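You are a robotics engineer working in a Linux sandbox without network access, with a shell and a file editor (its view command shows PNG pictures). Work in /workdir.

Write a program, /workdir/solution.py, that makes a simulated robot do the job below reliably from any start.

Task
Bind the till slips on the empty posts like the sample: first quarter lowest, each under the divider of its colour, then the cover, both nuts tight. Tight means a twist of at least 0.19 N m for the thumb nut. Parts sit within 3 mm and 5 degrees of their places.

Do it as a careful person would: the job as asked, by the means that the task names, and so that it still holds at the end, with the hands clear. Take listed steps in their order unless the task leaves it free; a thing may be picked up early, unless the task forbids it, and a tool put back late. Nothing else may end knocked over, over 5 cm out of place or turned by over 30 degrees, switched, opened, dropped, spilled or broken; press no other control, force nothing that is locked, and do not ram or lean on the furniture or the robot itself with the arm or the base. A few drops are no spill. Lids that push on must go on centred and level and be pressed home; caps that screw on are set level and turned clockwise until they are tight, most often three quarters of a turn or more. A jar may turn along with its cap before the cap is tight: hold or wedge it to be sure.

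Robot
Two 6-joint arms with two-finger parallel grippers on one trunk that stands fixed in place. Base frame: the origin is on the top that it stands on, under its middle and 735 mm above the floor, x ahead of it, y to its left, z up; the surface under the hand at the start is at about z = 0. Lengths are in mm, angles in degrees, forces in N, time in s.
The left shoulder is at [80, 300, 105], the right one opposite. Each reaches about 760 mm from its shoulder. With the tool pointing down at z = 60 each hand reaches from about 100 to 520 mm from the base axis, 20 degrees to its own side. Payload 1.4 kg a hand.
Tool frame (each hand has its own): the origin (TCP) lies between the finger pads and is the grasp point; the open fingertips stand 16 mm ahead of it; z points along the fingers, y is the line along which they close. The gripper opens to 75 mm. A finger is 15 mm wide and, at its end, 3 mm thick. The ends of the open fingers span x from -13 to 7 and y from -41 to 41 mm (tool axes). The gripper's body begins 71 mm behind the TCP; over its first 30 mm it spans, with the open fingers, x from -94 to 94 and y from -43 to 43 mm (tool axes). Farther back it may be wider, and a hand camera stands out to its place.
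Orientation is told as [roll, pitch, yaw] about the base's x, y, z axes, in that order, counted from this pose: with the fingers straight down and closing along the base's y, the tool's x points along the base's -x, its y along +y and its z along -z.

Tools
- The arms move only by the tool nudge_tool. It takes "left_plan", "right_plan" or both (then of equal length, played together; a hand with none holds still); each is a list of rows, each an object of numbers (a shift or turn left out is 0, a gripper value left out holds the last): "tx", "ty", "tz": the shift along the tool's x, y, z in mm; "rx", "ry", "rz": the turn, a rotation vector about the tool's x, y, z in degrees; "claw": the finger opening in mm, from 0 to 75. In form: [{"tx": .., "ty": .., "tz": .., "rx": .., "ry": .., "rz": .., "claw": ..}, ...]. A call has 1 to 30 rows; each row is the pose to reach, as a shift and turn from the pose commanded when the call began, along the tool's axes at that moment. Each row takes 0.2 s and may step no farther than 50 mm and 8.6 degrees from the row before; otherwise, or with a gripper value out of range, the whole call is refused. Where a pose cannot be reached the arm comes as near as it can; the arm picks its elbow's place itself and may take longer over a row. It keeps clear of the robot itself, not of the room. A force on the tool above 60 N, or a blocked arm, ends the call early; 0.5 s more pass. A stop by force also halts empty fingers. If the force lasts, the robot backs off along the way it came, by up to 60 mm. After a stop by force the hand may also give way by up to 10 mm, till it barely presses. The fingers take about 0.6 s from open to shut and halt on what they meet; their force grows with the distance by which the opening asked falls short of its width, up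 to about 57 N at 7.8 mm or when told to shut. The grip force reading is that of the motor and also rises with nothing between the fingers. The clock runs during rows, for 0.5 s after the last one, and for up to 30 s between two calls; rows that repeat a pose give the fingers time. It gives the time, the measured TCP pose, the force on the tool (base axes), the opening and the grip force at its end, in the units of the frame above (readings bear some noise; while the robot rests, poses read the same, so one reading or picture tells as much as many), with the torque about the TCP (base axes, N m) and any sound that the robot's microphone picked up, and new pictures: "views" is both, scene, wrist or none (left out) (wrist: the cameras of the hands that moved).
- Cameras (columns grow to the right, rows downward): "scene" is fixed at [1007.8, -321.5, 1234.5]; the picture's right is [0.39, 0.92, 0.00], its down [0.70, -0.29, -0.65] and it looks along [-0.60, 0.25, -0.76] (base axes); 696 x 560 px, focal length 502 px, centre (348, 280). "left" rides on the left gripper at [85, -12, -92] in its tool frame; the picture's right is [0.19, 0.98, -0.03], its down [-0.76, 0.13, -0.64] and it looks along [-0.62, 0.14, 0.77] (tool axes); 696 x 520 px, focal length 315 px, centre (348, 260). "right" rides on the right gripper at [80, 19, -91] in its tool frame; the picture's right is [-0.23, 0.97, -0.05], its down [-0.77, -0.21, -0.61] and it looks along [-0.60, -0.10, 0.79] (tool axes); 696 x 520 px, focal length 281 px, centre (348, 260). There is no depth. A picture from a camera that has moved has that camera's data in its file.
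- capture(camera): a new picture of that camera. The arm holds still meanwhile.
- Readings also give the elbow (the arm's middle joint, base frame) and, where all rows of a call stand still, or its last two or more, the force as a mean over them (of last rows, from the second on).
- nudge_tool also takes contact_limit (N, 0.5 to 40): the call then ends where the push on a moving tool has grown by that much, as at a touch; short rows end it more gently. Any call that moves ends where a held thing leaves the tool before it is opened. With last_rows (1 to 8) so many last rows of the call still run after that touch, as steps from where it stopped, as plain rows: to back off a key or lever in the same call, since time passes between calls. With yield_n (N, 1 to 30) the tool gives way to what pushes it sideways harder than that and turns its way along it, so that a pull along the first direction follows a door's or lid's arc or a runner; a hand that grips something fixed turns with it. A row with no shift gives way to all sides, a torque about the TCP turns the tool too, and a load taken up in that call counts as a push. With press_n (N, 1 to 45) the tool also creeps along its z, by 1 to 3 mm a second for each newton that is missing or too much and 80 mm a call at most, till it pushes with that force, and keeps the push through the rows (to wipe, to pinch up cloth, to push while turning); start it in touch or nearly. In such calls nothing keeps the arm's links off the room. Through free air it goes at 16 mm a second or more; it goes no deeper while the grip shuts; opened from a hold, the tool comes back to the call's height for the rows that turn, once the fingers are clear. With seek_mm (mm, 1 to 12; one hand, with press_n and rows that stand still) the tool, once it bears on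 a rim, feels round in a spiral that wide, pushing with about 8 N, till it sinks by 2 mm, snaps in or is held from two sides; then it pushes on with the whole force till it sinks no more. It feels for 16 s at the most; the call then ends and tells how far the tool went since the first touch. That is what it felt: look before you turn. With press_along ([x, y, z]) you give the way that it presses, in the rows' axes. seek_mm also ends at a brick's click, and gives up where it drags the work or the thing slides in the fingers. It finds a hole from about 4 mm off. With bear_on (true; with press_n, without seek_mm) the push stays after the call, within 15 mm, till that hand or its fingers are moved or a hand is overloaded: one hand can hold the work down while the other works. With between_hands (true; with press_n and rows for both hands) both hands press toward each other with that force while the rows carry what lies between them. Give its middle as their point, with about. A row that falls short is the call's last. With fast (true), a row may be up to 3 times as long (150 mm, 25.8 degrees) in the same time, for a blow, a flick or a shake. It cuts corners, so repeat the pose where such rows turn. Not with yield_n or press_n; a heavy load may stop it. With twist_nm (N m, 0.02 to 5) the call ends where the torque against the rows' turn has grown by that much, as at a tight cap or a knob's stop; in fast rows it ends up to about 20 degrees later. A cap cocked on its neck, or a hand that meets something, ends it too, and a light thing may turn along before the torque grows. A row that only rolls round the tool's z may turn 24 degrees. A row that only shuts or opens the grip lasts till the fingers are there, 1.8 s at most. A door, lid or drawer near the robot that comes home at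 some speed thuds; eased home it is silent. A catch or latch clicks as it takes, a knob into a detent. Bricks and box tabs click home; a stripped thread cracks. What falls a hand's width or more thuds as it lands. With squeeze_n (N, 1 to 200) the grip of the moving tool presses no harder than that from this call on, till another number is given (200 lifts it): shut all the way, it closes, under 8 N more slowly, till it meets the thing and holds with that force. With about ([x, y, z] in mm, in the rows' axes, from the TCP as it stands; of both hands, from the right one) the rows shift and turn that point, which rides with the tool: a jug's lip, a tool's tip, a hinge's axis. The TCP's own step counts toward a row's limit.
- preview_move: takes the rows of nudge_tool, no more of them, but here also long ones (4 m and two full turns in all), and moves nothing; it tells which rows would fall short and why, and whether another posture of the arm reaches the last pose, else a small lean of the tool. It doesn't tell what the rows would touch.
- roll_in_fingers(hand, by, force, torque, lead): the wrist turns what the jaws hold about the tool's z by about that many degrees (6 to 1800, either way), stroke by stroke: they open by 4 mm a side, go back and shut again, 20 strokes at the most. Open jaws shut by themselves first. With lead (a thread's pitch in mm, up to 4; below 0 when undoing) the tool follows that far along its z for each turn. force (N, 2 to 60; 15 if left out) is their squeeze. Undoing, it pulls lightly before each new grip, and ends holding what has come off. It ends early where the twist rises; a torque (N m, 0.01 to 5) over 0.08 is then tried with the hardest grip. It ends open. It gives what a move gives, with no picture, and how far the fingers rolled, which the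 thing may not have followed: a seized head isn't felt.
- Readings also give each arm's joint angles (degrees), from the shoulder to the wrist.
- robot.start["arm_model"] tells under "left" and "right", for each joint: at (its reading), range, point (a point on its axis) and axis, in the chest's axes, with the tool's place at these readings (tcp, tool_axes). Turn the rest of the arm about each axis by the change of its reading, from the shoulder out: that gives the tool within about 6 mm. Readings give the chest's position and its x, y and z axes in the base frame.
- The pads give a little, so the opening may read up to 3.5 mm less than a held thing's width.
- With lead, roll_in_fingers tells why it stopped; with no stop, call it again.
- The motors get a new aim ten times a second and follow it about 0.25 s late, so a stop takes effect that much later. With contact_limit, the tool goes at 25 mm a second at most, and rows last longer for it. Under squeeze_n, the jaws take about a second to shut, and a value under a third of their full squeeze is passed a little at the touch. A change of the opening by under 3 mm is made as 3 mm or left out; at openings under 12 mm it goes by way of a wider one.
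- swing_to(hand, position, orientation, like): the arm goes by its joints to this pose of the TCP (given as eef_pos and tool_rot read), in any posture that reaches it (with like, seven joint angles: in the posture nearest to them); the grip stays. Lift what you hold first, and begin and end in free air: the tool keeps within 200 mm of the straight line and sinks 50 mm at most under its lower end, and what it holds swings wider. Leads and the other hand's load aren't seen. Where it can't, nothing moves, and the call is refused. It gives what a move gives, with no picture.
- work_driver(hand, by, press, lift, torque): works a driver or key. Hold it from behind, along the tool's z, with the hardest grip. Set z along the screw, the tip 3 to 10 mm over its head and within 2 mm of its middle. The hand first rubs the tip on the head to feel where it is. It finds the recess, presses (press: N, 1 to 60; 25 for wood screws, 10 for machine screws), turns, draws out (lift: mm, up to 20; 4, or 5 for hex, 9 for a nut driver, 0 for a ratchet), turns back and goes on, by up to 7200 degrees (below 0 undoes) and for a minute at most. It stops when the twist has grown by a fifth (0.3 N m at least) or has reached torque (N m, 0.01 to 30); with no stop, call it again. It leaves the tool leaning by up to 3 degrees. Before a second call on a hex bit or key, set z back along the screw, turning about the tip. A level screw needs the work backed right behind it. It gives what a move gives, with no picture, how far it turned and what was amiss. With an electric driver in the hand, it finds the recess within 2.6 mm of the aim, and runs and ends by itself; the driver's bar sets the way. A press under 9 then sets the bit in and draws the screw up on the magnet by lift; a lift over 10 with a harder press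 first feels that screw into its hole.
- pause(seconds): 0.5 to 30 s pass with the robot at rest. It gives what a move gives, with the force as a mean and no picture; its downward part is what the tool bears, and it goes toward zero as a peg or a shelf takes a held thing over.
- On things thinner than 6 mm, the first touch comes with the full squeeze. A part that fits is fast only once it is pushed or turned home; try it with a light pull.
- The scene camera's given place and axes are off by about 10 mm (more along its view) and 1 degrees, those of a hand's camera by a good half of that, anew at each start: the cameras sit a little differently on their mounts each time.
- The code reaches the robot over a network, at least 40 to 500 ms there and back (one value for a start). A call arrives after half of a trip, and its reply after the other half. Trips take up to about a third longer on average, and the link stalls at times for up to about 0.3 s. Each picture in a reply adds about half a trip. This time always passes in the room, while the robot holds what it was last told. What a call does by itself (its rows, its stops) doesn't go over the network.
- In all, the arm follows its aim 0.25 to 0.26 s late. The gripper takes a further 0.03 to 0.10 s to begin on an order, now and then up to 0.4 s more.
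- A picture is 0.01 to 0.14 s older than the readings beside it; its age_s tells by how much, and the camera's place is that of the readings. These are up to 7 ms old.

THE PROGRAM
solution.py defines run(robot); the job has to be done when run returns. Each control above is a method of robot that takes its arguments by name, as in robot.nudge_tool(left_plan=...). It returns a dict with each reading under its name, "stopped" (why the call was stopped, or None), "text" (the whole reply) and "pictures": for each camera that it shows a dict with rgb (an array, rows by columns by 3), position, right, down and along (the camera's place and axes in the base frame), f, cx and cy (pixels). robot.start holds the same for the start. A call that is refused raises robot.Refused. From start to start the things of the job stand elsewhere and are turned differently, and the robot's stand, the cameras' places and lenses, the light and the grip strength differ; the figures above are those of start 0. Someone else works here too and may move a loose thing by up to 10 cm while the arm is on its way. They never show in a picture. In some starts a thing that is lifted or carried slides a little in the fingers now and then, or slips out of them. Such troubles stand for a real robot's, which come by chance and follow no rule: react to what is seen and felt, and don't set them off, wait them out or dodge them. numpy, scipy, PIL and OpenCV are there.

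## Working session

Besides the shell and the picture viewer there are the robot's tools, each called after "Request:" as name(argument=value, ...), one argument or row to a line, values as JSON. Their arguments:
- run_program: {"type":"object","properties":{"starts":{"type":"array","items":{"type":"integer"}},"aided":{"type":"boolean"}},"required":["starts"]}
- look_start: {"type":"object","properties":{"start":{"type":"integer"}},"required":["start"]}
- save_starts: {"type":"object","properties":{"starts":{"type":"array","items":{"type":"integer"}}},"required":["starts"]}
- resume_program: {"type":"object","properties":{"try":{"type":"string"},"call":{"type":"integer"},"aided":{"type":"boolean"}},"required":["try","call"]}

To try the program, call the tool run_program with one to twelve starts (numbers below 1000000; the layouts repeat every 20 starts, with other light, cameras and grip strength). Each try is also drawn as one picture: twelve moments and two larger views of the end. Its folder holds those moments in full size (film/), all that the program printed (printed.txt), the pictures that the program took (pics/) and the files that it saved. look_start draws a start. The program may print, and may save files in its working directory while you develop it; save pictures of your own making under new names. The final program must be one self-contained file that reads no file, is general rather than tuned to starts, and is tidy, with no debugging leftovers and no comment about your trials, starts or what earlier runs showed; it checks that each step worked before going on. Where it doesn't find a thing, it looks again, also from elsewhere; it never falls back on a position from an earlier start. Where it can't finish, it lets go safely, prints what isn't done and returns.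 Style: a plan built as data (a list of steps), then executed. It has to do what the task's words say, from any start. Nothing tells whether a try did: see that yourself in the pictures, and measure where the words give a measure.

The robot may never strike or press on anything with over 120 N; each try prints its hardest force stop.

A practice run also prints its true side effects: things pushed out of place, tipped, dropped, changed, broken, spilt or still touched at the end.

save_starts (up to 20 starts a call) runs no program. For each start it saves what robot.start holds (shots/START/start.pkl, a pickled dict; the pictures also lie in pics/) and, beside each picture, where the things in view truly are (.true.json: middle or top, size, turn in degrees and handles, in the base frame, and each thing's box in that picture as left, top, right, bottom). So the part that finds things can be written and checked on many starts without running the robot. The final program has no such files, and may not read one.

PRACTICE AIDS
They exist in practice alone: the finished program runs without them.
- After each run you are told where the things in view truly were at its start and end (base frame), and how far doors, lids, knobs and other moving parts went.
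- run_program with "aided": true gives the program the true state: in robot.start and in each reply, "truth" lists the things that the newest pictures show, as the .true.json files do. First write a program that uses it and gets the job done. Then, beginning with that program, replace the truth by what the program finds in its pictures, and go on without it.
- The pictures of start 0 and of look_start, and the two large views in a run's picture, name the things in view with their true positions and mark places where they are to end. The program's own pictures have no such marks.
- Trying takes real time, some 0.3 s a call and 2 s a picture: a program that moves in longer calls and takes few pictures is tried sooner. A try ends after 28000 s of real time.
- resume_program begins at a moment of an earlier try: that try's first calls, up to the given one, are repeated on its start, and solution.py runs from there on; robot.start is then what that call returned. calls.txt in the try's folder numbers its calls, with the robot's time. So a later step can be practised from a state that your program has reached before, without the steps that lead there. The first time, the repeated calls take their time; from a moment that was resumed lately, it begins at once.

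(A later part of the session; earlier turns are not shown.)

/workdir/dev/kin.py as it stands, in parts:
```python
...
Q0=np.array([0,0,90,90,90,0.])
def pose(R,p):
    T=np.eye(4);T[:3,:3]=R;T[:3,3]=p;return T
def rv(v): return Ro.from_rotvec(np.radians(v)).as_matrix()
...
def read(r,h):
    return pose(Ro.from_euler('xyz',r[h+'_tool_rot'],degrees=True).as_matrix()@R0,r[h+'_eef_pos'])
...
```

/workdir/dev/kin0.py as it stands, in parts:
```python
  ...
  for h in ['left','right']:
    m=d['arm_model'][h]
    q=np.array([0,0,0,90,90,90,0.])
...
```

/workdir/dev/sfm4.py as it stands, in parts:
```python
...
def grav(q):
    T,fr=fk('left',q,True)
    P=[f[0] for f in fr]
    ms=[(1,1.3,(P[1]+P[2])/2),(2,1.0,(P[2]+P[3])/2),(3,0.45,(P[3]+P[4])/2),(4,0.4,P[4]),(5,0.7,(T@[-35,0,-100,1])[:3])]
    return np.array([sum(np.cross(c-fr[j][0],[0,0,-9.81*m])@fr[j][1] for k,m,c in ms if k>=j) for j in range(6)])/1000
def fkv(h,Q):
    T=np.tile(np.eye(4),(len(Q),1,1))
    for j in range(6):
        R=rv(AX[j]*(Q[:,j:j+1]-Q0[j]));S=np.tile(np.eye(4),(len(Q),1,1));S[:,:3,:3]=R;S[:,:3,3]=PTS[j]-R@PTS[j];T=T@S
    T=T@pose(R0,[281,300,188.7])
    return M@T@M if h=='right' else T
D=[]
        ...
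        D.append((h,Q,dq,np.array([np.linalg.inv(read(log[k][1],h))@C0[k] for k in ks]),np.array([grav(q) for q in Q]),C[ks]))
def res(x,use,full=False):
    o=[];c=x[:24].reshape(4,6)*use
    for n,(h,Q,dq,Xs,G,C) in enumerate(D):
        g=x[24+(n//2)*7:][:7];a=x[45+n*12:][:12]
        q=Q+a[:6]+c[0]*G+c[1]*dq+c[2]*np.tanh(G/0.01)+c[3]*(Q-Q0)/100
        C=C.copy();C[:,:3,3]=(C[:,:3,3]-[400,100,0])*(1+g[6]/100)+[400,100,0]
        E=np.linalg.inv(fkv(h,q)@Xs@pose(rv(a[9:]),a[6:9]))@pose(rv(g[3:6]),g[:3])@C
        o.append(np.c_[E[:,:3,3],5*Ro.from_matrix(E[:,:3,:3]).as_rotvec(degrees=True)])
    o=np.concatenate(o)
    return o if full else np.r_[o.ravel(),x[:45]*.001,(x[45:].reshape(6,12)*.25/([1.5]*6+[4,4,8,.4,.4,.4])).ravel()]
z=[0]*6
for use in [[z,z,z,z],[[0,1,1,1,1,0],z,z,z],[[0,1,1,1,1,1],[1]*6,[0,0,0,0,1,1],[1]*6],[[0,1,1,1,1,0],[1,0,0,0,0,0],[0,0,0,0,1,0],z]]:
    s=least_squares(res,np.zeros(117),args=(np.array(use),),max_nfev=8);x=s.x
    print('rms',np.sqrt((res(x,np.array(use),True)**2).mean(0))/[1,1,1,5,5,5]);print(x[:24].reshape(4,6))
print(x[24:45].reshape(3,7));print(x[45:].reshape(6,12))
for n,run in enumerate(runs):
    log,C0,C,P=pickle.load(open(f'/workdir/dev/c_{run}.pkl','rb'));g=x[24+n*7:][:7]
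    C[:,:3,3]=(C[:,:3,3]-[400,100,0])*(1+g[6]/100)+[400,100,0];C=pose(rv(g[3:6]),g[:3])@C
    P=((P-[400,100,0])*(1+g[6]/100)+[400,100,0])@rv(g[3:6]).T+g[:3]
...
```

```bash
cd /workdir; python3 - <<'E'
import re
s=open('dev/sfm4.py').read()
s=s[:s.index('def res(')]
s=s.replace("    return np.array([sum(np.cross","    c=(T@[-35,0,-110,1])[:3]\n    return np.array([np.cross(c-p,[0,0,-1])@a for p,a in fr])/1000\n    return np.array([sum(np.cross")
s+='''
def res(x,use,full=False):
    o=[];c=x[:24].reshape(4,6)*use
    for n,(h,Q,dq,Xs,G,C) in enumerate(D):
        a=x[27+n*18:][:18];g=a[12:]
        q=Q+a[:6]+c[0]*G+c[1]*dq+c[2]*np.tanh(G/0.002)+c[3]*(Q-Q0)/100
        C=C.copy();C[:,:3,3]=(C[:,:3,3]-[400,100,0])*(1+x[24+n//2]/100)+[400,100,0]
        E=np.linalg.inv(fkv(h,q)@Xs@pose(rv(a[9:12]),a[6:9]))@pose(rv(g[3:6]),g[:3])@C
        o.append(np.c_[E[:,:3,3],5*Ro.from_matrix(E[:,:3,:3]).as_rotvec(degrees=True)])
    o=np.concatenate(o)
    return o if full else np.r_[o.ravel(),x[:27]*.001,(x[27:].reshape(6,18)*.25/([.01]+[1.5]*5+[4,4,8,.4,.4,.4]+[100]*6)).ravel()]
z=[0]*6
for use in [[z,z,z,z],[[0,1,1,1,1,1],[1]*6,[0,0,0,1,1,1],[1]*6],[[0,1,1,1,1,1],[1]*6,[0,0,0,1,1,1],z],[[0,1,1,1,1,1],[1,0,0,0,0,0],z,z]]:
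    s=least_squares(res,np.zeros(135),args=(np.array(use),),max_nfev=8);x=s.x
    print('rms',np.sqrt((res(x,np.array(use),True)**2).mean(0))/[1,1,1,5,5,5],x[24:27]);print(x[:24].reshape(4,6))
print(x[27:].reshape(6,18).round(1))
print([ (d[4].min(0),d[4].max(0)) for d in D[:1]])
'''
open('dev/sfm5.py','w').write(s)
E
python3 dev/sfm5.py
```

```text
rms [0.394 0.51  0.402 0.093 0.107 0.133] [0.516 0.567 0.686]
[[0. 0. 0. 0. 0. 0.]
 [0. 0. 0. 0. 0. 0.]
 [0. 0. 0. 0. 0. 0.]
 [0. 0. 0. 0. 0. 0.]]
rms [0.276 0.318 0.255 0.049 0.049 0.055] [0.584 0.633 0.743]
[[ 0.     1.206  0.167  3.041  7.21  15.113]
 [-0.096  0.    -0.003 -0.015 -0.01  -0.003]
 [-0.    -0.    -0.     0.095  0.062 -0.043]
 [ 0.086  0.016 -0.061 -0.126  0.098  0.006]]
rms [0.274 0.322 0.259 0.049 0.049 0.056] [0.62  0.656 0.774]
[[ 0.     1.309  0.259  3.157  6.353 14.629]
 [-0.091  0.    -0.004 -0.016 -0.01  -0.009]
 [-0.    -0.     0.     0.095  0.058 -0.056]
 [ 0.    -0.     0.     0.    -0.     0.   ]]
rms [0.282 0.327 0.275 0.052 0.064 0.058] [0.654 0.67  0.791]
[[ 0.     1.363  0.494  5.162  7.579  2.992]
 [-0.092 -0.     0.     0.    -0.    -0.   ]
 [ 0.    -0.     0.    -0.    -0.     0.   ]
 [-0.     0.     0.     0.    -0.    -0.   ]]
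[[ -0.    0.8   0.1   0.3  -1.9  -2.1   1.5  -4.2  10.9   0.2  -0.1   0.1  -8.1   1.7  -1.7  -1.2   1.2  -1.8]
 [  0.   -0.    0.1  -2.1  -0.7   0.9   4.2  -0.2  -4.8   0.2   0.2   0.    5.8   3.9  -6.8  -1.1   0.2  -1.2]
 [  0.   -0.    0.1  -0.3  -1.    1.9   2.5  -0.1   6.1   0.4   0.4   0.   -2.  -10.2   4.3  -1.1   1.6   0.3]
 [ -0.    0.1   0.4   1.6  -1.1   0.1   4.7   2.   -4.5  -0.6  -0.   -0.1 -11.9  -6.4   5.4  -0.8   1.8   0.8]
 [ -0.    0.3   0.2   1.7  -0.6   3.3   4.4  -0.4  -1.8   0.2   0.6   0.  -11.9  -4.4   8.7  -0.9   1.3  -0.3]
 [  0.    0.5  -0.1  -1.2  -0.2  -0.1   3.4   0.8 -11.4  -0.2   0.1  -0.    0.1  -1.4   5.4  -0.8   1.3  -0.2]]
[(array([ 0.   ,  0.165,  0.222, -0.027, -0.047, -0.005]), array([0.   , 0.384, 0.301, 0.08 , 0.045, 0.004]))]
```

```bash
cd /workdir; mkdir -p src; cat > src/10_geometry.py <<'E'
"""Binds four bundles of till slips, their dividers and the cover on the posts of a file back and tightens both nuts.

The hands first photograph the desk from several sides; these pictures calibrate the arms and show where things lie.
Then a list of steps is worked off, each of them guided and checked by the hand cameras.
Lengths are in mm and angles in degrees; a pose is a 4 x 4 matrix.
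"""
from dataclasses import dataclass, field

import cv2
import numpy as np
from scipy import ndimage
from scipy.spatial.transform import Rotation

HANDS = ("left", "right")
inv = np.linalg.inv
norm = np.linalg.norm


class Trouble(Exception):
    """A step did not work out."""


# ---------------------------------------------------------------- geometry

def pose(axes, position):
    matrix = np.zeros(np.broadcast_shapes(np.shape(axes)[:-2], np.shape(position)[:-1]) + (4, 4))
    matrix[..., :3, :3], matrix[..., :3, 3], matrix[..., 3, 3] = axes, position, 1
    return matrix


def rotation(vector):
    vector = np.asarray(vector, float)
    return Rotation.from_rotvec(vector.reshape(-1, 3), degrees=True).as_matrix().reshape(vector.shape + (3,))


def motion(six):
    """The pose that shifts by the first three numbers and turns by the rotation vector in the last three."""
    six = np.asarray(six, float)
    return pose(rotation(six[..., 3:]), six[..., :3])


def six_of(matrix):
    vector = Rotation.from_matrix(matrix[..., :3, :3].reshape(-1, 3, 3)).as_rotvec(degrees=True)
    return np.concatenate([matrix[..., :3, 3], vector.reshape(matrix.shape[:-2] + (3,))], -1)


def shift(x=0.0, y=0.0, z=0.0):
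    return pose(np.eye(3), np.stack(np.broadcast_arrays(x, y, z), -1))


def turn(x=0.0, y=0.0, z=0.0):
    return pose(rotation(np.stack(np.broadcast_arrays(x, y, z), -1)), np.zeros(3))


def apply(matrix, points):
    """Points (n, 3) moved by one pose or by each of several."""
    return np.asarray(points, float) @ np.swapaxes(matrix[..., :3, :3], -1, -2) + matrix[..., None, :3, 3]


def unit(vectors):
    return vectors / np.maximum(norm(vectors, axis=-1, keepdims=True), 1e-9)


def yaw_of(matrix):
    return np.degrees(np.arctan2(matrix[..., 1, 0], matrix[..., 0, 0]))


def tilt_of(matrix):
    return np.degrees(np.arccos(np.clip(matrix[..., 2, 2], -1, 1)))


def grid(*axes):
    """All combinations of the given values, one per row."""
    return np.stack(np.meshgrid(*axes, indexing="ij"), -1).reshape(-1, len(axes)).astype(float)


# ---------------------------------------------------------------- kinematics

# The left arm at the joint angles SQUARE, as robot.start["arm_model"] describes it; the right arm is its mirror image.
SQUARE = np.array([0, 0, 90, 90, 90, 0.0])
JOINT_POINTS = np.array([[60, 300, 105], [80, 300, 105], [80, 300, 369],
                         [325, 300, 429], [325, 300, 355], [325, 300, 355.0]])
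JOINT_AXES = np.array([[0, 0, -1], [0, 1, 0], [0, 1, 0], [0, 1, 0], [1, 0, 0], [0, 0, 1.0]])
JOINT_LOW = np.array([-148, -88, 2, -88, 2, -118.0])
JOINT_HIGH = np.array([173, 118, 175, 88, 178, 118.0])
TOOL_DOWN = np.diag([-1, 1, -1, 1.0])
TOOL_AT_SQUARE = shift(281, 300, 188.7) @ TOOL_DOWN
MIRROR = {"left": np.eye(4), "right": np.diag([1, -1, 1, 1.0])}
HAND_MASS_CENTRE = [[-35, 0, -110]]
JOINT_SAG = np.array([0, 1.35, 0.4, 5.2, 7.6, 0]) / 1000     # unread bend per mm of the hand's lever
BASE_PLAY = 0.09                                             # unread lag of the first joint


def chain(joints):
    """The tool pose of the left arm, and the points and axes of its joints."""
    frame, points, axes = np.eye(4), [], []
    for k, (point, axis) in enumerate(zip(JOINT_POINTS, JOINT_AXES)):
        spin = rotation(axis * (joints[..., k, None] - SQUARE[k]))
        frame = frame @ pose(spin, point - spin @ point)
        points.append(frame[..., :3, :3] @ point + frame[..., :3, 3])
        axes.append(frame[..., :3, :3] @ axis)
    return frame @ TOOL_AT_SQUARE, np.stack(points, -2), np.stack(axes, -2)


def forward(hand, joints):
    return MIRROR[hand] @ chain(np.asarray(joints, float))[0] @ MIRROR[hand]


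def sag(joints):
    tool, points, axes = chain(joints)
    return JOINT_SAG * np.sum(np.cross(apply(tool, HAND_MASS_CENTRE) - points, [0, 0, -1]) * axes, -1)


def inverse(hand, tool):
    """Joint angles for tool poses; NaN where the arm is too short."""
    tool = MIRROR[hand] @ tool @ MIRROR[hand]
    wrist = apply(tool @ inv(TOOL_AT_SQUARE), JOINT_POINTS[5:])[..., 0, :] - JOINT_POINTS[0]
    heading = np.arctan2(wrist[..., 1], wrist[..., 0])
    cos, sin = np.cos(heading)[..., None], np.sin(heading)[..., None]
    outward = tool[..., 0, :3] * cos + tool[..., 1, :3] * sin
    sideways = tool[..., 1, :3] * cos - tool[..., 0, :3] * sin
    lean = np.arctan2(outward[..., 2], -tool[..., 2, 2])
    offset, upper, fore, short, _ = norm(np.diff(JOINT_POINTS, axis=0), axis=1)
    out = np.hypot(wrist[..., 0], wrist[..., 1]) - offset - short * np.sin(lean)
    up = wrist[..., 2] + short * np.cos(lean)
    with np.errstate(invalid="ignore"):
        bend = np.arccos((out ** 2 + up ** 2 - upper ** 2 - fore ** 2) / (2 * upper * fore))
    shoulder = np.arctan2(out, up) - np.arctan2(fore * np.sin(bend), upper + fore * np.cos(bend))
    forearm = JOINT_POINTS[3] - JOINT_POINTS[2]
    elbow = bend - np.arctan2(forearm[0], forearm[2])
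    return SQUARE + np.degrees(np.stack([-heading, shoulder, elbow, -lean - shoulder - elbow,
                                         np.arcsin(np.clip(sideways[..., 2], -1, 1)),
                                         np.arctan2(-sideways[..., 0], sideways[..., 1])], -1))


def joint_room(joints):
    """How far the nearest joint is from its end; negative where the pose is out of reach."""
    return np.nan_to_num(np.minimum(joints - JOINT_LOW, JOINT_HIGH - joints).min(-1), nan=-99.0)


E
cat > dev/survey_prog.py <<'E'
import pickle
SURVEY = np.array([[37, 3, 88, 83, 120, -98], [2, -13, 117, 73, 138, -109], [-21, 19, 74, 83, 123, -107],
                   [-10, 10, 96, 81, 131, -70], [6, -13, 98, 80, 76, 59], [-41, 12, 68, 84, 61, 109],
                   [-43, 13, 92, 79, 40, 103], [34, 9, 70, 81, 81, 105], [16, 32, 69, 81, 49, 84],
                   [10, 12, 89, 82, 38, 26.0]])
PARKED = np.array([-45, -30, 100, 80, 90, 0.0])
def run(robot):
    log=[];last=robot.start
    def rd(r,h): return pose(Rotation.from_euler('xyz',r[h+'_tool_rot'],degrees=True).as_matrix(),r[h+'_eef_pos'])@TOOL_DOWN
    def go(h,q,views='none'):
        nonlocal last
        T=rd(last,h);q0=inverse(h,T)
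        for n in range(2,100):
            P=forward(h,np.linspace(q0,q,n));d=six_of(inv(P[:-1])@P[1:])
            if norm(d[:,:3],axis=1).max()<40 and norm(d[:,3:],axis=1).max()<8: break
        P=np.concatenate([P[1:],P[-1:]])
        for i in range(0,len(P),30):
            rows=[dict(zip(['tx','ty','tz','rx','ry','rz'],map(float,s))) for s in six_of(inv(T)@P[i:i+30])]
            last=robot.nudge_tool(**{h+'_plan':rows},views=views if i+30>=len(P) else 'none');T=P[i:i+30][-1]
    for h in HANDS:
        go(h,[0,5,75,80,90,0]);go(h,PARKED,'scene')
    scene=last['pictures']['scene']
    for h in HANDS:
        for q in SURVEY:
            go(h,q,'wrist');log.append((h,last))
        go(h,PARKED)
    pickle.dump((robot.start,scene,log),open('survey.pkl','wb'))
E
cat src/10_geometry.py dev/survey_prog.py > solution.py
```

```text
(no output)
```

Request:
run_program(
  starts=[100,101,102,103,104,105,106,107,108,109,110,111],
  aided=true,
)

```text
start 100: the program ran to its end; ended at 78 s after 26 calls; force stops 0; side effects: none; picture: runs/006_start100/film.png
truly, at the start (base frame, mm): file back middle [389.0, 240.0, 37.0], turned 66.0 degrees; yellow slip bundle middle [533.0, 350.0, 8.0], turned -16.0 degrees; yellow divider middle [211.0, -45.0, 11.0], turned 21.0 degrees; green slip bundle middle [502.0, 574.0, 8.0], turned 136.0 degrees; green divider middle [441.0, -28.0, 18.0], turned 64.0 degrees; blue slip bundle middle [489.0, 463.0, 8.0], turned 162.0 degrees; blue divider middle [239.0, 67.0, 13.0], turned -9.0 degrees; pink slip bundle middle [470.0, 111.0, 8.0], turned -83.0 degrees; pink divider middle [278.0, -128.0, 13.0], turned -156.0 degrees; file cover middle [451.0, -53.0, 15.0], turned -172.0 degrees; thumb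 nut middle [572.0, 263.0, 6.0], turned 41.0 degrees; thumb nut middle [543.0, 234.0, 10.0], turned 136.0 degrees; black desk pad middle [389.0, 202.0, 2.0], turned 86.0 degrees; finished slip file middle [357.0, 464.0, 39.0], turned 83.0 degrees; sample sign middle [286.0, 474.0, 59.0], turned 86.0 degrees; wooden rest middle [448.0, -95.0, 8.0], turned 86.0 degrees
truly, at the end (base frame, mm): file back middle [389.0, 240.0, 37.0], turned 66.0 degrees; yellow slip bundle middle [533.0, 350.0, 8.0], turned -16.0 degrees; yellow divider middle [211.0, -45.0, 11.0], turned 21.0 degrees; green slip bundle middle [502.0, 574.0, 8.0], turned 136.0 degrees; green divider middle [441.0, -28.0, 18.0], turned 64.0 degrees; blue slip bundle middle [489.0, 463.0, 8.0], turned 162.0 degrees; blue divider middle [239.0, 67.0, 13.0], turned -9.0 degrees; pink slip bundle middle [470.0, 111.0, 8.0], turned -83.0 degrees; pink divider middle [278.0, -128.0, 13.0], turned -156.0 degrees; file cover middle [451.0, -53.0, 15.0], turned -172.0 degrees; thumb nut middle [572.0, 263.0, 6.0], turned 41.0 degrees; thumb nut middle [543.0, 234.0, 10.0], turned 136.0 degrees; sample sign middle [286.0, 474.0, 59.0], turned 86.0 degrees; finished slip file middle [357.0, 464.0, 39.0], turned 83.0 degrees; black desk pad middle [389.0, 202.0, 2.0], turned 86.0 degrees

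start 101: the program ran to its end; ended at 68 s after 26 calls; force stops 0; side effects: none; picture: runs/006_start101/film.png
truly, at the start (base frame, mm): file back middle [342.0, 279.0, 27.0], turned 115.0 degrees; yellow slip bundle middle [521.0, 387.0, -1.0], turned -55.0 degrees; yellow divider middle [352.0, 6.0, 4.0], turned 15.0 degrees; green slip bundle middle [472.0, 649.0, -1.0], turned 4.0 degrees; green divider middle [520.0, -50.0, 6.0], turned 26.0 degrees; blue slip bundle middle [460.0, 537.0, -1.0], turned 29.0 degrees; blue divider middle [268.0, 86.0, 3.0], turned -28.0 degrees; pink slip bundle middle [465.0, 143.0, -1.0], turned 156.0 degrees; pink divider middle [278.0, -72.0, 3.0], turned 135.0 degrees; file cover middle [524.0, 27.0, 5.0], turned 167.0 degrees; thumb nut middle [502.0, 263.0, 1.0], turned -111.0 degrees; thumb nut middle [558.0, 248.0, 1.0], turned 17.0 degrees; black desk pad middle [405.0, 263.0, -7.0], turned 96.0 degrees; finished slip file middle [326.0, 513.0, 29.0], turned 93.0 degrees; sample sign middle [251.0, 510.0, 42.0], turned 96.0 degrees; wooden rest middle [346.0, 8.0, -1.0], turned 96.0 degrees
truly, at the end (base frame, mm): file back middle [342.0, 279.0, 27.0], turned 115.0 degrees; yellow slip bundle middle [521.0, 387.0, -1.0], turned -55.0 degrees; yellow divider middle [352.0, 6.0, 4.0], turned 15.0 degrees; green slip bundle middle [472.0, 649.0, -1.0], turned 4.0 degrees; green divider middle [520.0, -50.0, 6.0], turned 26.0 degrees; blue slip bundle middle [460.0, 537.0, -1.0], turned 29.0 degrees; blue divider middle [268.0, 86.0, 3.0], turned -28.0 degrees; pink slip bundle middle [465.0, 143.0, -1.0], turned 156.0 degrees; pink divider middle [278.0, -72.0, 3.0], turned 135.0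 degrees; file cover middle [524.0, 27.0, 5.0], turned 167.0 degrees; thumb nut middle [502.0, 263.0, 1.0], turned -111.0 degrees; thumb nut middle [558.0, 248.0, 1.0], turned 17.0 degrees; sample sign middle [251.0, 510.0, 42.0], turned 96.0 degrees; finished slip file middle [326.0, 513.0, 29.0], turned 93.0 degrees; black desk pad middle [405.0, 263.0, -7.0], turned 96.0 degrees

start 102: the program ran to its end; ended at 72 s after 26 calls; force stops 0; side effects: none; picture: runs/006_start102/film.png
truly, at the start (base frame, mm): file back middle [367.0, 216.0, 33.0], turned 177.0 degrees; yellow slip bundle middle [439.0, 496.0, 3.0], turned -156.0 degrees; yellow divider middle [290.0, -39.0, 9.0], turned -164.0 degrees; green slip bundle middle [444.0, 618.0, 3.0], turned -107.0 degrees; green divider middle [529.0, 42.0, 11.0], turned -74.0 degrees; blue slip bundle middle [487.0, 73.0, 3.0], turned 174.0 degrees; blue divider middle [295.0, 85.0, 6.0], turned -111.0 degrees; pink slip bundle middle [453.0, 402.0, 3.0], turned 11.0 degrees; pink divider middle [328.0, -134.0, 9.0], turned 13.0 degrees; file cover middle [488.0, -36.0, 10.0], turned -177.0 degrees; thumb nut middle [384.0, 295.0, 5.0], turned -138.0 degrees; thumb nut middle [557.0, 252.0, 2.0], turned 29.0 degrees; black desk pad middle [379.0, 217.0, -3.0], turned 95.0 degrees; finished slip file middle [300.0, 474.0, 35.0], turned 92.0 degrees; sample sign middle [224.0, 472.0, 49.0], turned 95.0 degrees; wooden rest middle [493.0, -71.0, 3.0], turned 95.0 degrees
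truly, at the end (base frame, mm): file back middle [367.0, 216.0, 33.0], turned 177.0 degrees; yellow slip bundle middle [439.0, 496.0, 3.0], turned -156.0 degrees; yellow divider middle [290.0, -39.0, 9.0], turned -164.0 degrees; green slip bundle middle [444.0, 618.0, 3.0], turned -107.0 degrees; green divider middle [529.0, 42.0, 11.0], turned -74.0 degrees; blue slip bundle middle [487.0, 73.0, 3.0], turned 174.0 degrees; blue divider middle [295.0, 85.0, 6.0], turned -111.0 degrees; pink slip bundle middle [453.0, 402.0, 3.0], turned 11.0 degrees; pink divider middle [328.0, -134.0, 9.0], turned 13.0 degrees; file cover middle [488.0, -36.0, 10.0], turned -177.0 degrees; thumb nut middle [384.0, 295.0, 5.0], turned -138.0 degrees; thumb nut middle [557.0, 252.0, 2.0], turned 29.0 degrees; sample sign middle [224.0, 472.0, 49.0], turned 95.0 degrees; finished slip file middle [300.0, 474.0, 35.0], turned 92.0 degrees; black desk pad middle [379.0, 217.0, -3.0], turned 95.0 degrees

start 103: the program ran to its end; ended at 76 s after 26 calls; force stops 0; side effects: none; picture: runs/006_start103/film.png
truly, at the start (base frame, mm): file back middle [335.0, 195.0, 27.0], turned 90.0 degrees; yellow slip bundle middle [455.0, 343.0, 0.0], turned 131.0 degrees; yellow divider middle [292.0, -35.0, 8.0], turned 99.0 degrees; green slip bundle middle [369.0, 625.0, -1.0], turned 30.0 degrees; green divider middle [512.0, -151.0, -2.0], turned -60.0 degrees; blue slip bundle middle [471.0, 101.0, 0.0], turned -176.0 degrees; blue divider middle [234.0, 81.0, 3.0], turned 47.0 degrees; pink slip bundle middle [537.0, 522.0, 0.0], turned -70.0 degrees; pink divider middle [333.0, -118.0, 7.0], turned -162.0 degrees; file cover middle [492.0, -12.0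, 6.0], turned -159.0 degrees; thumb nut middle [392.0, 246.0, 2.0], turned 61.0 degrees; thumb nut middle [425.0, 170.0, 2.0], turned -82.0 degrees; black desk pad middle [392.0, 218.0, -6.0], turned 94.0 degrees; finished slip file middle [320.0, 468.0, 29.0], turned 91.0 degrees; sample sign middle [248.0, 468.0, 51.0], turned 94.0 degrees; wooden rest middle [496.0, -63.0, 0.0], turned 94.0 degrees
truly, at the end (base frame, mm): file back middle [335.0, 195.0, 27.0], turned 90.0 degrees; yellow slip bundle middle [455.0, 343.0, 0.0], turned 131.0 degrees; yellow divider middle [292.0, -35.0, 8.0], turned 99.0 degrees; green slip bundle middle [369.0, 625.0, -1.0], turned 30.0 degrees; green divider middle [512.0, -151.0, -2.0], turned -60.0 degrees; blue slip bundle middle [471.0, 101.0, 0.0], turned -176.0 degrees; blue divider middle [234.0, 81.0, 3.0], turned 47.0 degrees; pink slip bundle middle [537.0, 522.0, 0.0], turned -70.0 degrees; pink divider middle [333.0, -118.0, 7.0], turned -162.0 degrees; file cover middle [492.0, -12.0, 6.0], turned -159.0 degrees; thumb nut middle [392.0, 246.0, 2.0], turned 61.0 degrees; thumb nut middle [425.0, 170.0, 2.0], turned -82.0 degrees; sample sign middle [248.0, 468.0, 51.0], turned 94.0 degrees; finished slip file middle [320.0, 468.0, 29.0], turned 91.0 degrees; black desk pad middle [392.0, 218.0, -6.0], turned 94.0 degrees

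start 104: the program ran to its end; ended at 72 s after 26 calls; force stops 0; side effects: none; picture: runs/006_start104/film.png
truly, at the start (base frame, mm): file back middle [370.0, 239.0, 32.0], turned 158.0 degrees; yellow slip bundle middle [540.0, 71.0, 1.0], turned -163.0 degrees; yellow divider middle [242.0, -47.0, 7.0], turned 30.0 degrees; green slip bundle middle [515.0, 590.0, 1.0], turned -87.0 degrees; green divider middle [566.0, -1.0, 10.0], turned 90.0 degrees; blue slip bundle middle [492.0, 361.0, 1.0], turned 172.0 degrees; blue divider middle [246.0, 73.0, 7.0], turned -24.0 degrees; pink slip bundle middle [486.0, 462.0, 1.0], turned 8.0 degrees; pink divider middle [309.0, -116.0, 8.0], turned -173.0 degrees; file cover middle [479.0, -32.0, 8.0], turned -166.0 degrees; thumb nut middle [544.0, 176.0, 3.0], turned -172.0 degrees; thumb nut middle [483.0, 143.0, 3.0], turned -36.0 degrees; black desk pad middle [400.0, 214.0, -5.0], turned 88.0 degrees; finished slip file middle [355.0, 467.0, 34.0], turned 85.0 degrees; sample sign middle [284.0, 474.0, 46.0], turned 88.0 degrees; wooden rest middle [473.0, -72.0, 1.0], turned 88.0 degrees
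truly, at the end (base frame, mm): file back middle [370.0, 239.0, 32.0], turned 158.0 degrees; yellow slip bundle middle [540.0, 71.0, 1.0], turned -163.0 degrees; yellow divider middle [242.0, -47.0, 7.0], turned 30.0 degrees; green slip bundle middle [515.0, 590.0, 1.0], turned -87.0 degrees; green divider middle [566.0, -1.0, 10.0], turned 90.0 degrees; blue slip bundle middle [492.0, 361.0, 1.0], turned 172.0 degrees; blue divider middle [246.0, 73.0, 7.0], turned -24.0 degrees; pink slip bundle middle [486.0, 462.0, 1.0], turned 8.0 degrees; pink divider middle [309.0, -116.0, 8.0], turned -173.0 degrees; file cover middle [479.0, -32.0, 8.0], turned -166.0 degrees; thumb nut middle [544.0, 176.0, 3.0], turned -172.0 degrees; thumb nut middle [483.0, 143.0, 3.0], turned -36.0 degrees; sample sign middle [284.0, 474.0, 46.0], turned 88.0 degrees; finished slip file middle [355.0, 467.0, 34.0], turned 85.0 degrees; black desk pad middle [400.0, 214.0, -5.0], turned 88.0 degrees

start 105: the program ran to its end; ended at 68 s after 26 calls; force stops 0; side effects: none; picture: runs/006_start105/film.png
truly, at the start (base frame, mm): file back middle [428.0, 254.0, 38.0], turned -100.0 degrees; yellow slip bundle middle [544.0, 290.0, 8.0], turned 98.0 degrees; yellow divider middle [258.0, 136.0, 5.0], turned 6.0 degrees; green slip bundle middle [490.0, 632.0, 7.0], turned -87.0 degrees; green divider middle [473.0, -93.0, 16.0], turned -37.0 degrees; blue slip bundle middle [507.0, 443.0, 8.0], turned -175.0 degrees; blue divider middle [294.0, 251.0, 5.0], turned -143.0 degrees; pink slip bundle middle [478.0, 50.0, 8.0], turned -180.0 degrees; pink divider middle [220.0, -59.0, 10.0], turned -173.0 degrees; file cover middle [514.0, -89.0, 13.0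], turned 0.0 degrees; thumb nut middle [395.0, 121.0, 10.0], turned -87.0 degrees; thumb nut middle [496.0, 160.0, 10.0], turned -26.0 degrees; black desk pad middle [408.0, 207.0, 2.0], turned 86.0 degrees; finished slip file middle [373.0, 475.0, 40.0], turned 83.0 degrees; sample sign middle [301.0, 485.0, 55.0], turned 86.0 degrees; wooden rest middle [473.0, -110.0, 8.0], turned 85.0 degrees
truly, at the end (base frame, mm): file back middle [428.0, 254.0, 38.0], turned -100.0 degrees; yellow slip bundle middle [544.0, 290.0, 8.0], turned 98.0 degrees; yellow divider middle [258.0, 136.0, 5.0], turned 6.0 degrees; green slip bundle middle [490.0, 632.0, 7.0], turned -87.0 degrees; green divider middle [473.0, -93.0, 16.0], turned -37.0 degrees; blue slip bundle middle [507.0, 443.0, 8.0], turned -175.0 degrees; blue divider middle [294.0, 251.0, 5.0], turned -143.0 degrees; pink slip bundle middle [478.0, 50.0, 8.0], turned -180.0 degrees; pink divider middle [220.0, -59.0, 10.0], turned -173.0 degrees; file cover middle [514.0, -89.0, 13.0], turned 0.0 degrees; thumb nut middle [395.0, 121.0, 10.0], turned -87.0 degrees; thumb nut middle [496.0, 160.0, 10.0], turned -26.0 degrees; sample sign middle [301.0, 485.0, 55.0], turned 86.0 degrees; finished slip file middle [373.0, 475.0, 40.0], turned 83.0 degrees; black desk pad middle [408.0, 207.0, 2.0], turned 86.0 degrees

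start 106: the program ran to its end; ended at 69 s after 26 calls; force stops 0; side effects: none; picture: runs/006_start106/film.png
truly, at the start (base frame, mm): file back middle [327.0, 216.0, 30.0], turned -16.0 degrees; yellow slip bundle middle [434.0, 28.0, -1.0], turned 178.0 degrees; yellow divider middle [229.0, -130.0, 6.0], turned -161.0 degrees; green slip bundle middle [458.0, 590.0, -2.0], turned -119.0 degrees; green divider middle [388.0, 81.0, 4.0], turned 104.0 degrees; blue slip bundle middle [427.0, 418.0, -1.0], turned -177.0 degrees; blue divider middle [254.0, 81.0, 2.0], turned -38.0 degrees; pink slip bundle middle [430.0, 328.0, -1.0], turned 10.0 degrees; pink divider middle [236.0, -32.0, 6.0], turned -8.0 degrees; file cover middle [436.0, -52.0, 5.0], turned 179.0 degrees; thumb nut middle [485.0, 131.0, 2.0], turned -24.0 degrees; thumb nut middle [500.0, 210.0, 2.0], turned 62.0 degrees; black desk pad middle [346.0, 184.0, -7.0], turned 91.0 degrees; finished slip file middle [286.0, 433.0, 32.0], turned 88.0 degrees; wooden rest middle [437.0, -97.0, -1.0], turned 91.0 degrees; sample sign middle [210.0, 437.0, 44.0], turned 91.0 degrees
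truly, at the end (base frame, mm): file back middle [327.0, 216.0, 30.0], turned -16.0 degrees; yellow slip bundle middle [434.0, 28.0, -1.0], turned 178.0 degrees; yellow divider middle [229.0, -130.0, 6.0], turned -161.0 degrees; green slip bundle middle [458.0, 590.0, -2.0], turned -119.0 degrees; green divider middle [388.0, 81.0, 4.0], turned 104.0 degrees; blue slip bundle middle [427.0, 418.0, -1.0], turned -177.0 degrees; blue divider middle [254.0, 81.0, 2.0], turned -38.0 degrees; pink slip bundle middle [430.0, 328.0, -1.0], turned 10.0 degrees; pink divider middle [236.0, -32.0, 6.0], turned -8.0 degrees; file cover middle [436.0, -52.0, 5.0], turned 179.0 degrees; thumb nut middle [485.0, 131.0, 2.0], turned -24.0 degrees; thumb nut middle [500.0, 210.0, 2.0], turned 62.0 degrees; sample sign middle [210.0, 437.0, 44.0], turned 91.0 degrees; finished slip file middle [286.0, 433.0, 32.0], turned 88.0 degrees; black desk pad middle [346.0, 184.0, -7.0], turned 91.0 degrees; wooden rest middle [265.0, -59.0, -1.0], turned 91.0 degrees

start 107: the program ran to its end; ended at 69 s after 26 calls; force stops 0; side effects: none; picture: runs/006_start107/film.png
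truly, at the start (base frame, mm): file back middle [355.0, 189.0, 33.0], turned -132.0 degrees; yellow slip bundle middle [456.0, 483.0, 5.0], turned 178.0 degrees; yellow divider middle [242.0, -100.0, 9.0], turned -13.0 degrees; green slip bundle middle [500.0, 413.0, 5.0], turned 180.0 degrees; green divider middle [489.0, -22.0, 14.0], turned -97.0 degrees; blue slip bundle middle [448.0, 27.0, 5.0], turned 145.0 degrees; blue divider middle [183.0, 50.0, 7.0], turned 164.0 degrees; pink slip bundle middle [486.0, 207.0, 5.0], turned 99.0 degrees; pink divider middle [253.0, -165.0, 10.0], turned -6.0 degrees; file cover middle [472.0, -109.0, 11.0], turned -83.0 degrees; thumb nut middle [565.0, 197.0, 3.0], turned -74.0 degrees; thumb nut middle [572.0, 334.0, 3.0], turned -159.0 degrees; finished slip file middle [329.0, 427.0, 35.0], turned 84.0 degrees; black desk pad middle [368.0, 168.0, -2.0], turned 87.0 degrees; sample sign middle [256.0, 436.0, 53.0], turned 87.0 degrees; wooden rest middle [429.0, -117.0, 5.0], turned 5.0 degrees
truly, at the end (base frame, mm): file back middle [355.0, 189.0, 33.0], turned -132.0 degrees; yellow slip bundle middle [456.0, 483.0, 5.0], turned 178.0 degrees; yellow divider middle [242.0, -100.0, 9.0], turned -13.0 degrees; green slip bundle middle [500.0, 413.0, 5.0], turned 180.0 degrees; green divider middle [489.0, -22.0, 14.0], turned -97.0 degrees; blue slip bundle middle [448.0, 27.0, 5.0], turned 145.0 degrees; blue divider middle [183.0, 50.0, 7.0], turned 164.0 degrees; pink slip bundle middle [486.0, 207.0, 5.0], turned 99.0 degrees; pink divider middle [253.0, -165.0, 10.0], turned -6.0 degrees; file cover middle [472.0, -109.0, 11.0], turned -83.0 degrees; thumb nut middle [565.0, 197.0, 3.0], turned -74.0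 degrees; thumb nut middle [572.0, 334.0, 3.0], turned -159.0 degrees; sample sign middle [256.0, 436.0, 53.0], turned 87.0 degrees; finished slip file middle [329.0, 427.0, 35.0], turned 84.0 degrees; black desk pad middle [368.0, 168.0, -2.0], turned 87.0 degrees; wooden rest middle [271.0, -68.0, 5.0], turned 91.0 degrees

start 108: the program ran to its end; ended at 78 s after 26 calls; force stops 0; side effects: none; picture: runs/006_start108/film.png
truly, at the start (base frame, mm): file back middle [401.0, 175.0, 26.0], turned -179.0 degrees; yellow slip bundle middle [521.0, 400.0, -2.0], turned -8.0 degrees; yellow divider middle [291.0, -37.0, 2.0], turned -36.0 degrees; green slip bundle middle [576.0, 564.0, -2.0], turned 82.0 degrees; green divider middle [485.0, -103.0, 7.0], turned -43.0 degrees; blue slip bundle middle [498.0, 48.0, -2.0], turned -5.0 degrees; blue divider middle [306.0, 55.0, 3.0], turned 134.0 degrees; pink slip bundle middle [574.0, 250.0, -2.0], turned 97.0 degrees; pink divider middle [234.0, -129.0, 2.0], turned -80.0 degrees; file cover middle [483.0, -70.0, 4.0], turned 20.0 degrees; thumb nut middle [580.0, -45.0, -4.0], turned 73.0 degrees; thumb nut middle [415.0, 334.0, 0.0], turned -40.0 degrees; black desk pad middle [420.0, 183.0, -8.0], turned 85.0 degrees; finished slip file middle [390.0, 447.0, 28.0], turned 82.0 degrees; sample sign middle [319.0, 458.0, 44.0], turned 85.0 degrees; wooden rest middle [480.0, -107.0, -2.0], turned -88.0 degrees
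truly, at the end (base frame, mm): file back middle [401.0, 175.0, 26.0], turned -179.0 degrees; yellow slip bundle middle [521.0, 400.0, -2.0], turned -8.0 degrees; yellow divider middle [291.0, -37.0, 2.0], turned -36.0 degrees; green slip bundle middle [576.0, 564.0, -2.0], turned 82.0 degrees; green divider middle [485.0, -103.0, 7.0], turned -43.0 degrees; blue slip bundle middle [498.0, 48.0, -2.0], turned -5.0 degrees; blue divider middle [306.0, 55.0, 3.0], turned 134.0 degrees; pink slip bundle middle [574.0, 250.0, -2.0], turned 97.0 degrees; pink divider middle [234.0, -129.0, 2.0], turned -80.0 degrees; file cover middle [483.0, -70.0, 4.0], turned 20.0 degrees; thumb nut middle [580.0, -45.0, -4.0], turned 73.0 degrees; thumb nut middle [415.0, 334.0, 0.0], turned -40.0 degrees; sample sign middle [319.0, 458.0, 44.0], turned 85.0 degrees; finished slip file middle [390.0, 447.0, 28.0], turned 82.0 degrees; black desk pad middle [420.0, 183.0, -8.0], turned 85.0 degrees

start 109: the program ran to its end; ended at 73 s after 26 calls; force stops 0; side effects: none; picture: runs/006_start109/film.png
truly, at the start (base frame, mm): file back middle [336.0, 230.0, 37.0], turned 146.0 degrees; yellow slip bundle middle [473.0, 466.0, 7.0], turned 5.0 degrees; yellow divider middle [291.0, 57.0, 13.0], turned 174.0 degrees; green slip bundle middle [474.0, 358.0, 7.0], turned -4.0 degrees; green divider middle [445.0, -57.0, 16.0], turned -41.0 degrees; blue slip bundle middle [463.0, 39.0, 7.0], turned 0.0 degrees; blue divider middle [291.0, -42.0, 13.0], turned -178.0 degrees; pink slip bundle middle [477.0, 566.0, 7.0], turned -178.0 degrees; pink divider middle [239.0, -108.0, 14.0], turned -16.0 degrees; file cover middle [462.0, -41.0, 13.0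], turned 1.0 degrees; thumb nut middle [524.0, 147.0, 9.0], turned -67.0 degrees; thumb nut middle [537.0, 281.0, 9.0], turned -142.0 degrees; black desk pad middle [385.0, 201.0, 0.0], turned 88.0 degrees; finished slip file middle [341.0, 456.0, 39.0], turned 85.0 degrees; sample sign middle [268.0, 464.0, 57.0], turned 88.0 degrees; wooden rest middle [458.0, -88.0, 7.0], turned 88.0 degrees
truly, at the end (base frame, mm): file back middle [336.0, 230.0, 37.0], turned 146.0 degrees; yellow slip bundle middle [473.0, 466.0, 7.0], turned 5.0 degrees; yellow divider middle [291.0, 57.0, 13.0], turned 174.0 degrees; green slip bundle middle [474.0, 358.0, 7.0], turned -4.0 degrees; green divider middle [445.0, -57.0, 16.0], turned -41.0 degrees; blue slip bundle middle [463.0, 39.0, 7.0], turned 0.0 degrees; blue divider middle [291.0, -42.0, 13.0], turned -178.0 degrees; pink slip bundle middle [477.0, 566.0, 7.0], turned -178.0 degrees; pink divider middle [239.0, -108.0, 14.0], turned -16.0 degrees; file cover middle [462.0, -41.0, 13.0], turned 1.0 degrees; thumb nut middle [524.0, 147.0, 9.0], turned -67.0 degrees; thumb nut middle [537.0, 281.0, 9.0], turned -142.0 degrees; sample sign middle [268.0, 464.0, 57.0], turned 88.0 degrees; finished slip file middle [341.0, 456.0, 39.0], turned 85.0 degrees; black desk pad middle [385.0, 201.0, 0.0], turned 88.0 degrees

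start 110: the program ran to its end; ended at 69 s after 26 calls; force stops 0; side effects: none; picture: runs/006_start110/film.png
truly, at the start (base frame, mm): file back middle [362.0, 147.0, 35.0], turned -13.0 degrees; yellow slip bundle middle [490.0, 257.0, 4.0], turned 10.0 degrees; yellow divider middle [288.0, 8.0, 1.0], turned 29.0 degrees; green slip bundle middle [498.0, -53.0, 4.0], turned 9.0 degrees; green divider middle [412.0, -285.0, 7.0], turned -119.0 degrees; blue slip bundle middle [489.0, 470.0, 4.0], turned 154.0 degrees; blue divider middle [360.0, -126.0, 11.0], turned 157.0 degrees; pink slip bundle middle [491.0, 350.0, 4.0], turned 7.0 degrees; pink divider middle [286.0, -211.0, 10.0], turned -145.0 degrees; file cover middle [522.0, -146.0, 10.0], turned 7.0 degrees; thumb nut middle [614.0, 18.0, 2.0], turned 140.0 degrees; thumb nut middle [574.0, 137.0, 6.0], turned 146.0 degrees; finished slip file middle [353.0, 350.0, 37.0], turned 91.0 degrees; sample sign middle [278.0, 350.0, 50.0], turned 94.0 degrees; wooden rest middle [357.0, -161.0, 4.0], turned 94.0 degrees; wooden rest middle [529.0, -192.0, 4.0], turned 94.0 degrees
truly, at the end (base frame, mm): file back middle [362.0, 147.0, 35.0], turned -13.0 degrees; yellow slip bundle middle [490.0, 257.0, 4.0], turned 10.0 degrees; yellow divider middle [288.0, 8.0, 1.0], turned 29.0 degrees; green slip bundle middle [498.0, -53.0, 4.0], turned 9.0 degrees; green divider middle [412.0, -285.0, 7.0], turned -119.0 degrees; blue slip bundle middle [489.0, 470.0, 4.0], turned 154.0 degrees; blue divider middle [360.0, -126.0, 11.0], turned 157.0 degrees; pink slip bundle middle [491.0, 350.0, 4.0], turned 7.0 degrees; pink divider middle [286.0, -211.0, 10.0], turned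 -145.0 degrees; file cover middle [522.0, -146.0, 10.0], turned 7.0 degrees; thumb nut middle [614.0, 18.0, 2.0], turned 140.0 degrees; thumb nut middle [574.0, 137.0, 6.0], turned 146.0 degrees; sample sign middle [278.0, 350.0, 50.0], turned 94.0 degrees; finished slip file middle [353.0, 350.0, 37.0], turned 91.0 degrees; wooden rest middle [357.0, -161.0, 4.0], turned 94.0 degrees

start 111: the program ran to its end; ended at 78 s after 26 calls; force stops 0; side effects: none; picture: runs/006_start111/film.png
truly, at the start (base frame, mm): file back middle [405.0, -69.0, 32.0], turned -43.0 degrees; yellow slip bundle middle [499.0, 114.0, 5.0], turned 177.0 degrees; yellow divider middle [257.0, -304.0, 10.0], turned -178.0 degrees; green slip bundle middle [530.0, 317.0, 5.0], turned -161.0 degrees; green divider middle [527.0, -243.0, 11.0], turned 68.0 degrees; blue slip bundle middle [480.0, -232.0, 5.0], turned -5.0 degrees; blue divider middle [259.0, -199.0, 11.0], turned -58.0 degrees; pink slip bundle middle [514.0, 198.0, 5.0], turned 2.0 degrees; pink divider middle [299.0, -389.0, 11.0], turned -170.0 degrees; file cover middle [469.0, -317.0, 10.0], turned -9.0 degrees; thumb nut middle [468.0, 22.0, 7.0], turned -24.0 degrees; thumb nut middle [404.0, 23.0, 7.0], turned 111.0 degrees; finished slip file middle [397.0, 215.0, 34.0], turned 80.0 degrees; sample sign middle [323.0, 229.0, 49.0], turned 83.0 degrees; wooden rest middle [303.0, -305.0, 5.0], turned 87.0 degrees; wooden rest middle [463.0, -364.0, 5.0], turned 83.0 degrees
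truly, at the end (base frame, mm): file back middle [405.0, -69.0, 32.0], turned -43.0 degrees; yellow slip bundle middle [499.0, 114.0, 5.0], turned 177.0 degrees; yellow divider middle [257.0, -304.0, 10.0], turned -178.0 degrees; green slip bundle middle [530.0, 317.0, 5.0], turned -161.0 degrees; green divider middle [527.0, -243.0, 11.0], turned 68.0 degrees; blue slip bundle middle [480.0, -232.0, 5.0], turned -5.0 degrees; blue divider middle [259.0, -199.0, 11.0], turned -58.0 degrees; pink slip bundle middle [514.0, 198.0, 5.0], turned 2.0 degrees; pink divider middle [299.0, -389.0, 11.0], turned -170.0 degrees; file cover middle [469.0, -317.0, 10.0], turned -9.0 degrees; thumb nut middle [468.0, 22.0, 7.0], turned -24.0 degrees; thumb nut middle [404.0, 23.0, 7.0], turned 111.0 degrees; wooden rest middle [303.0, -305.0, 5.0], turned 87.0 degrees; sample sign middle [323.0, 229.0, 49.0], turned 83.0 degrees; finished slip file middle [397.0, 215.0, 34.0], turned 80.0 degrees; wooden rest middle [463.0, -364.0, 5.0], turned 83.0 degrees
```

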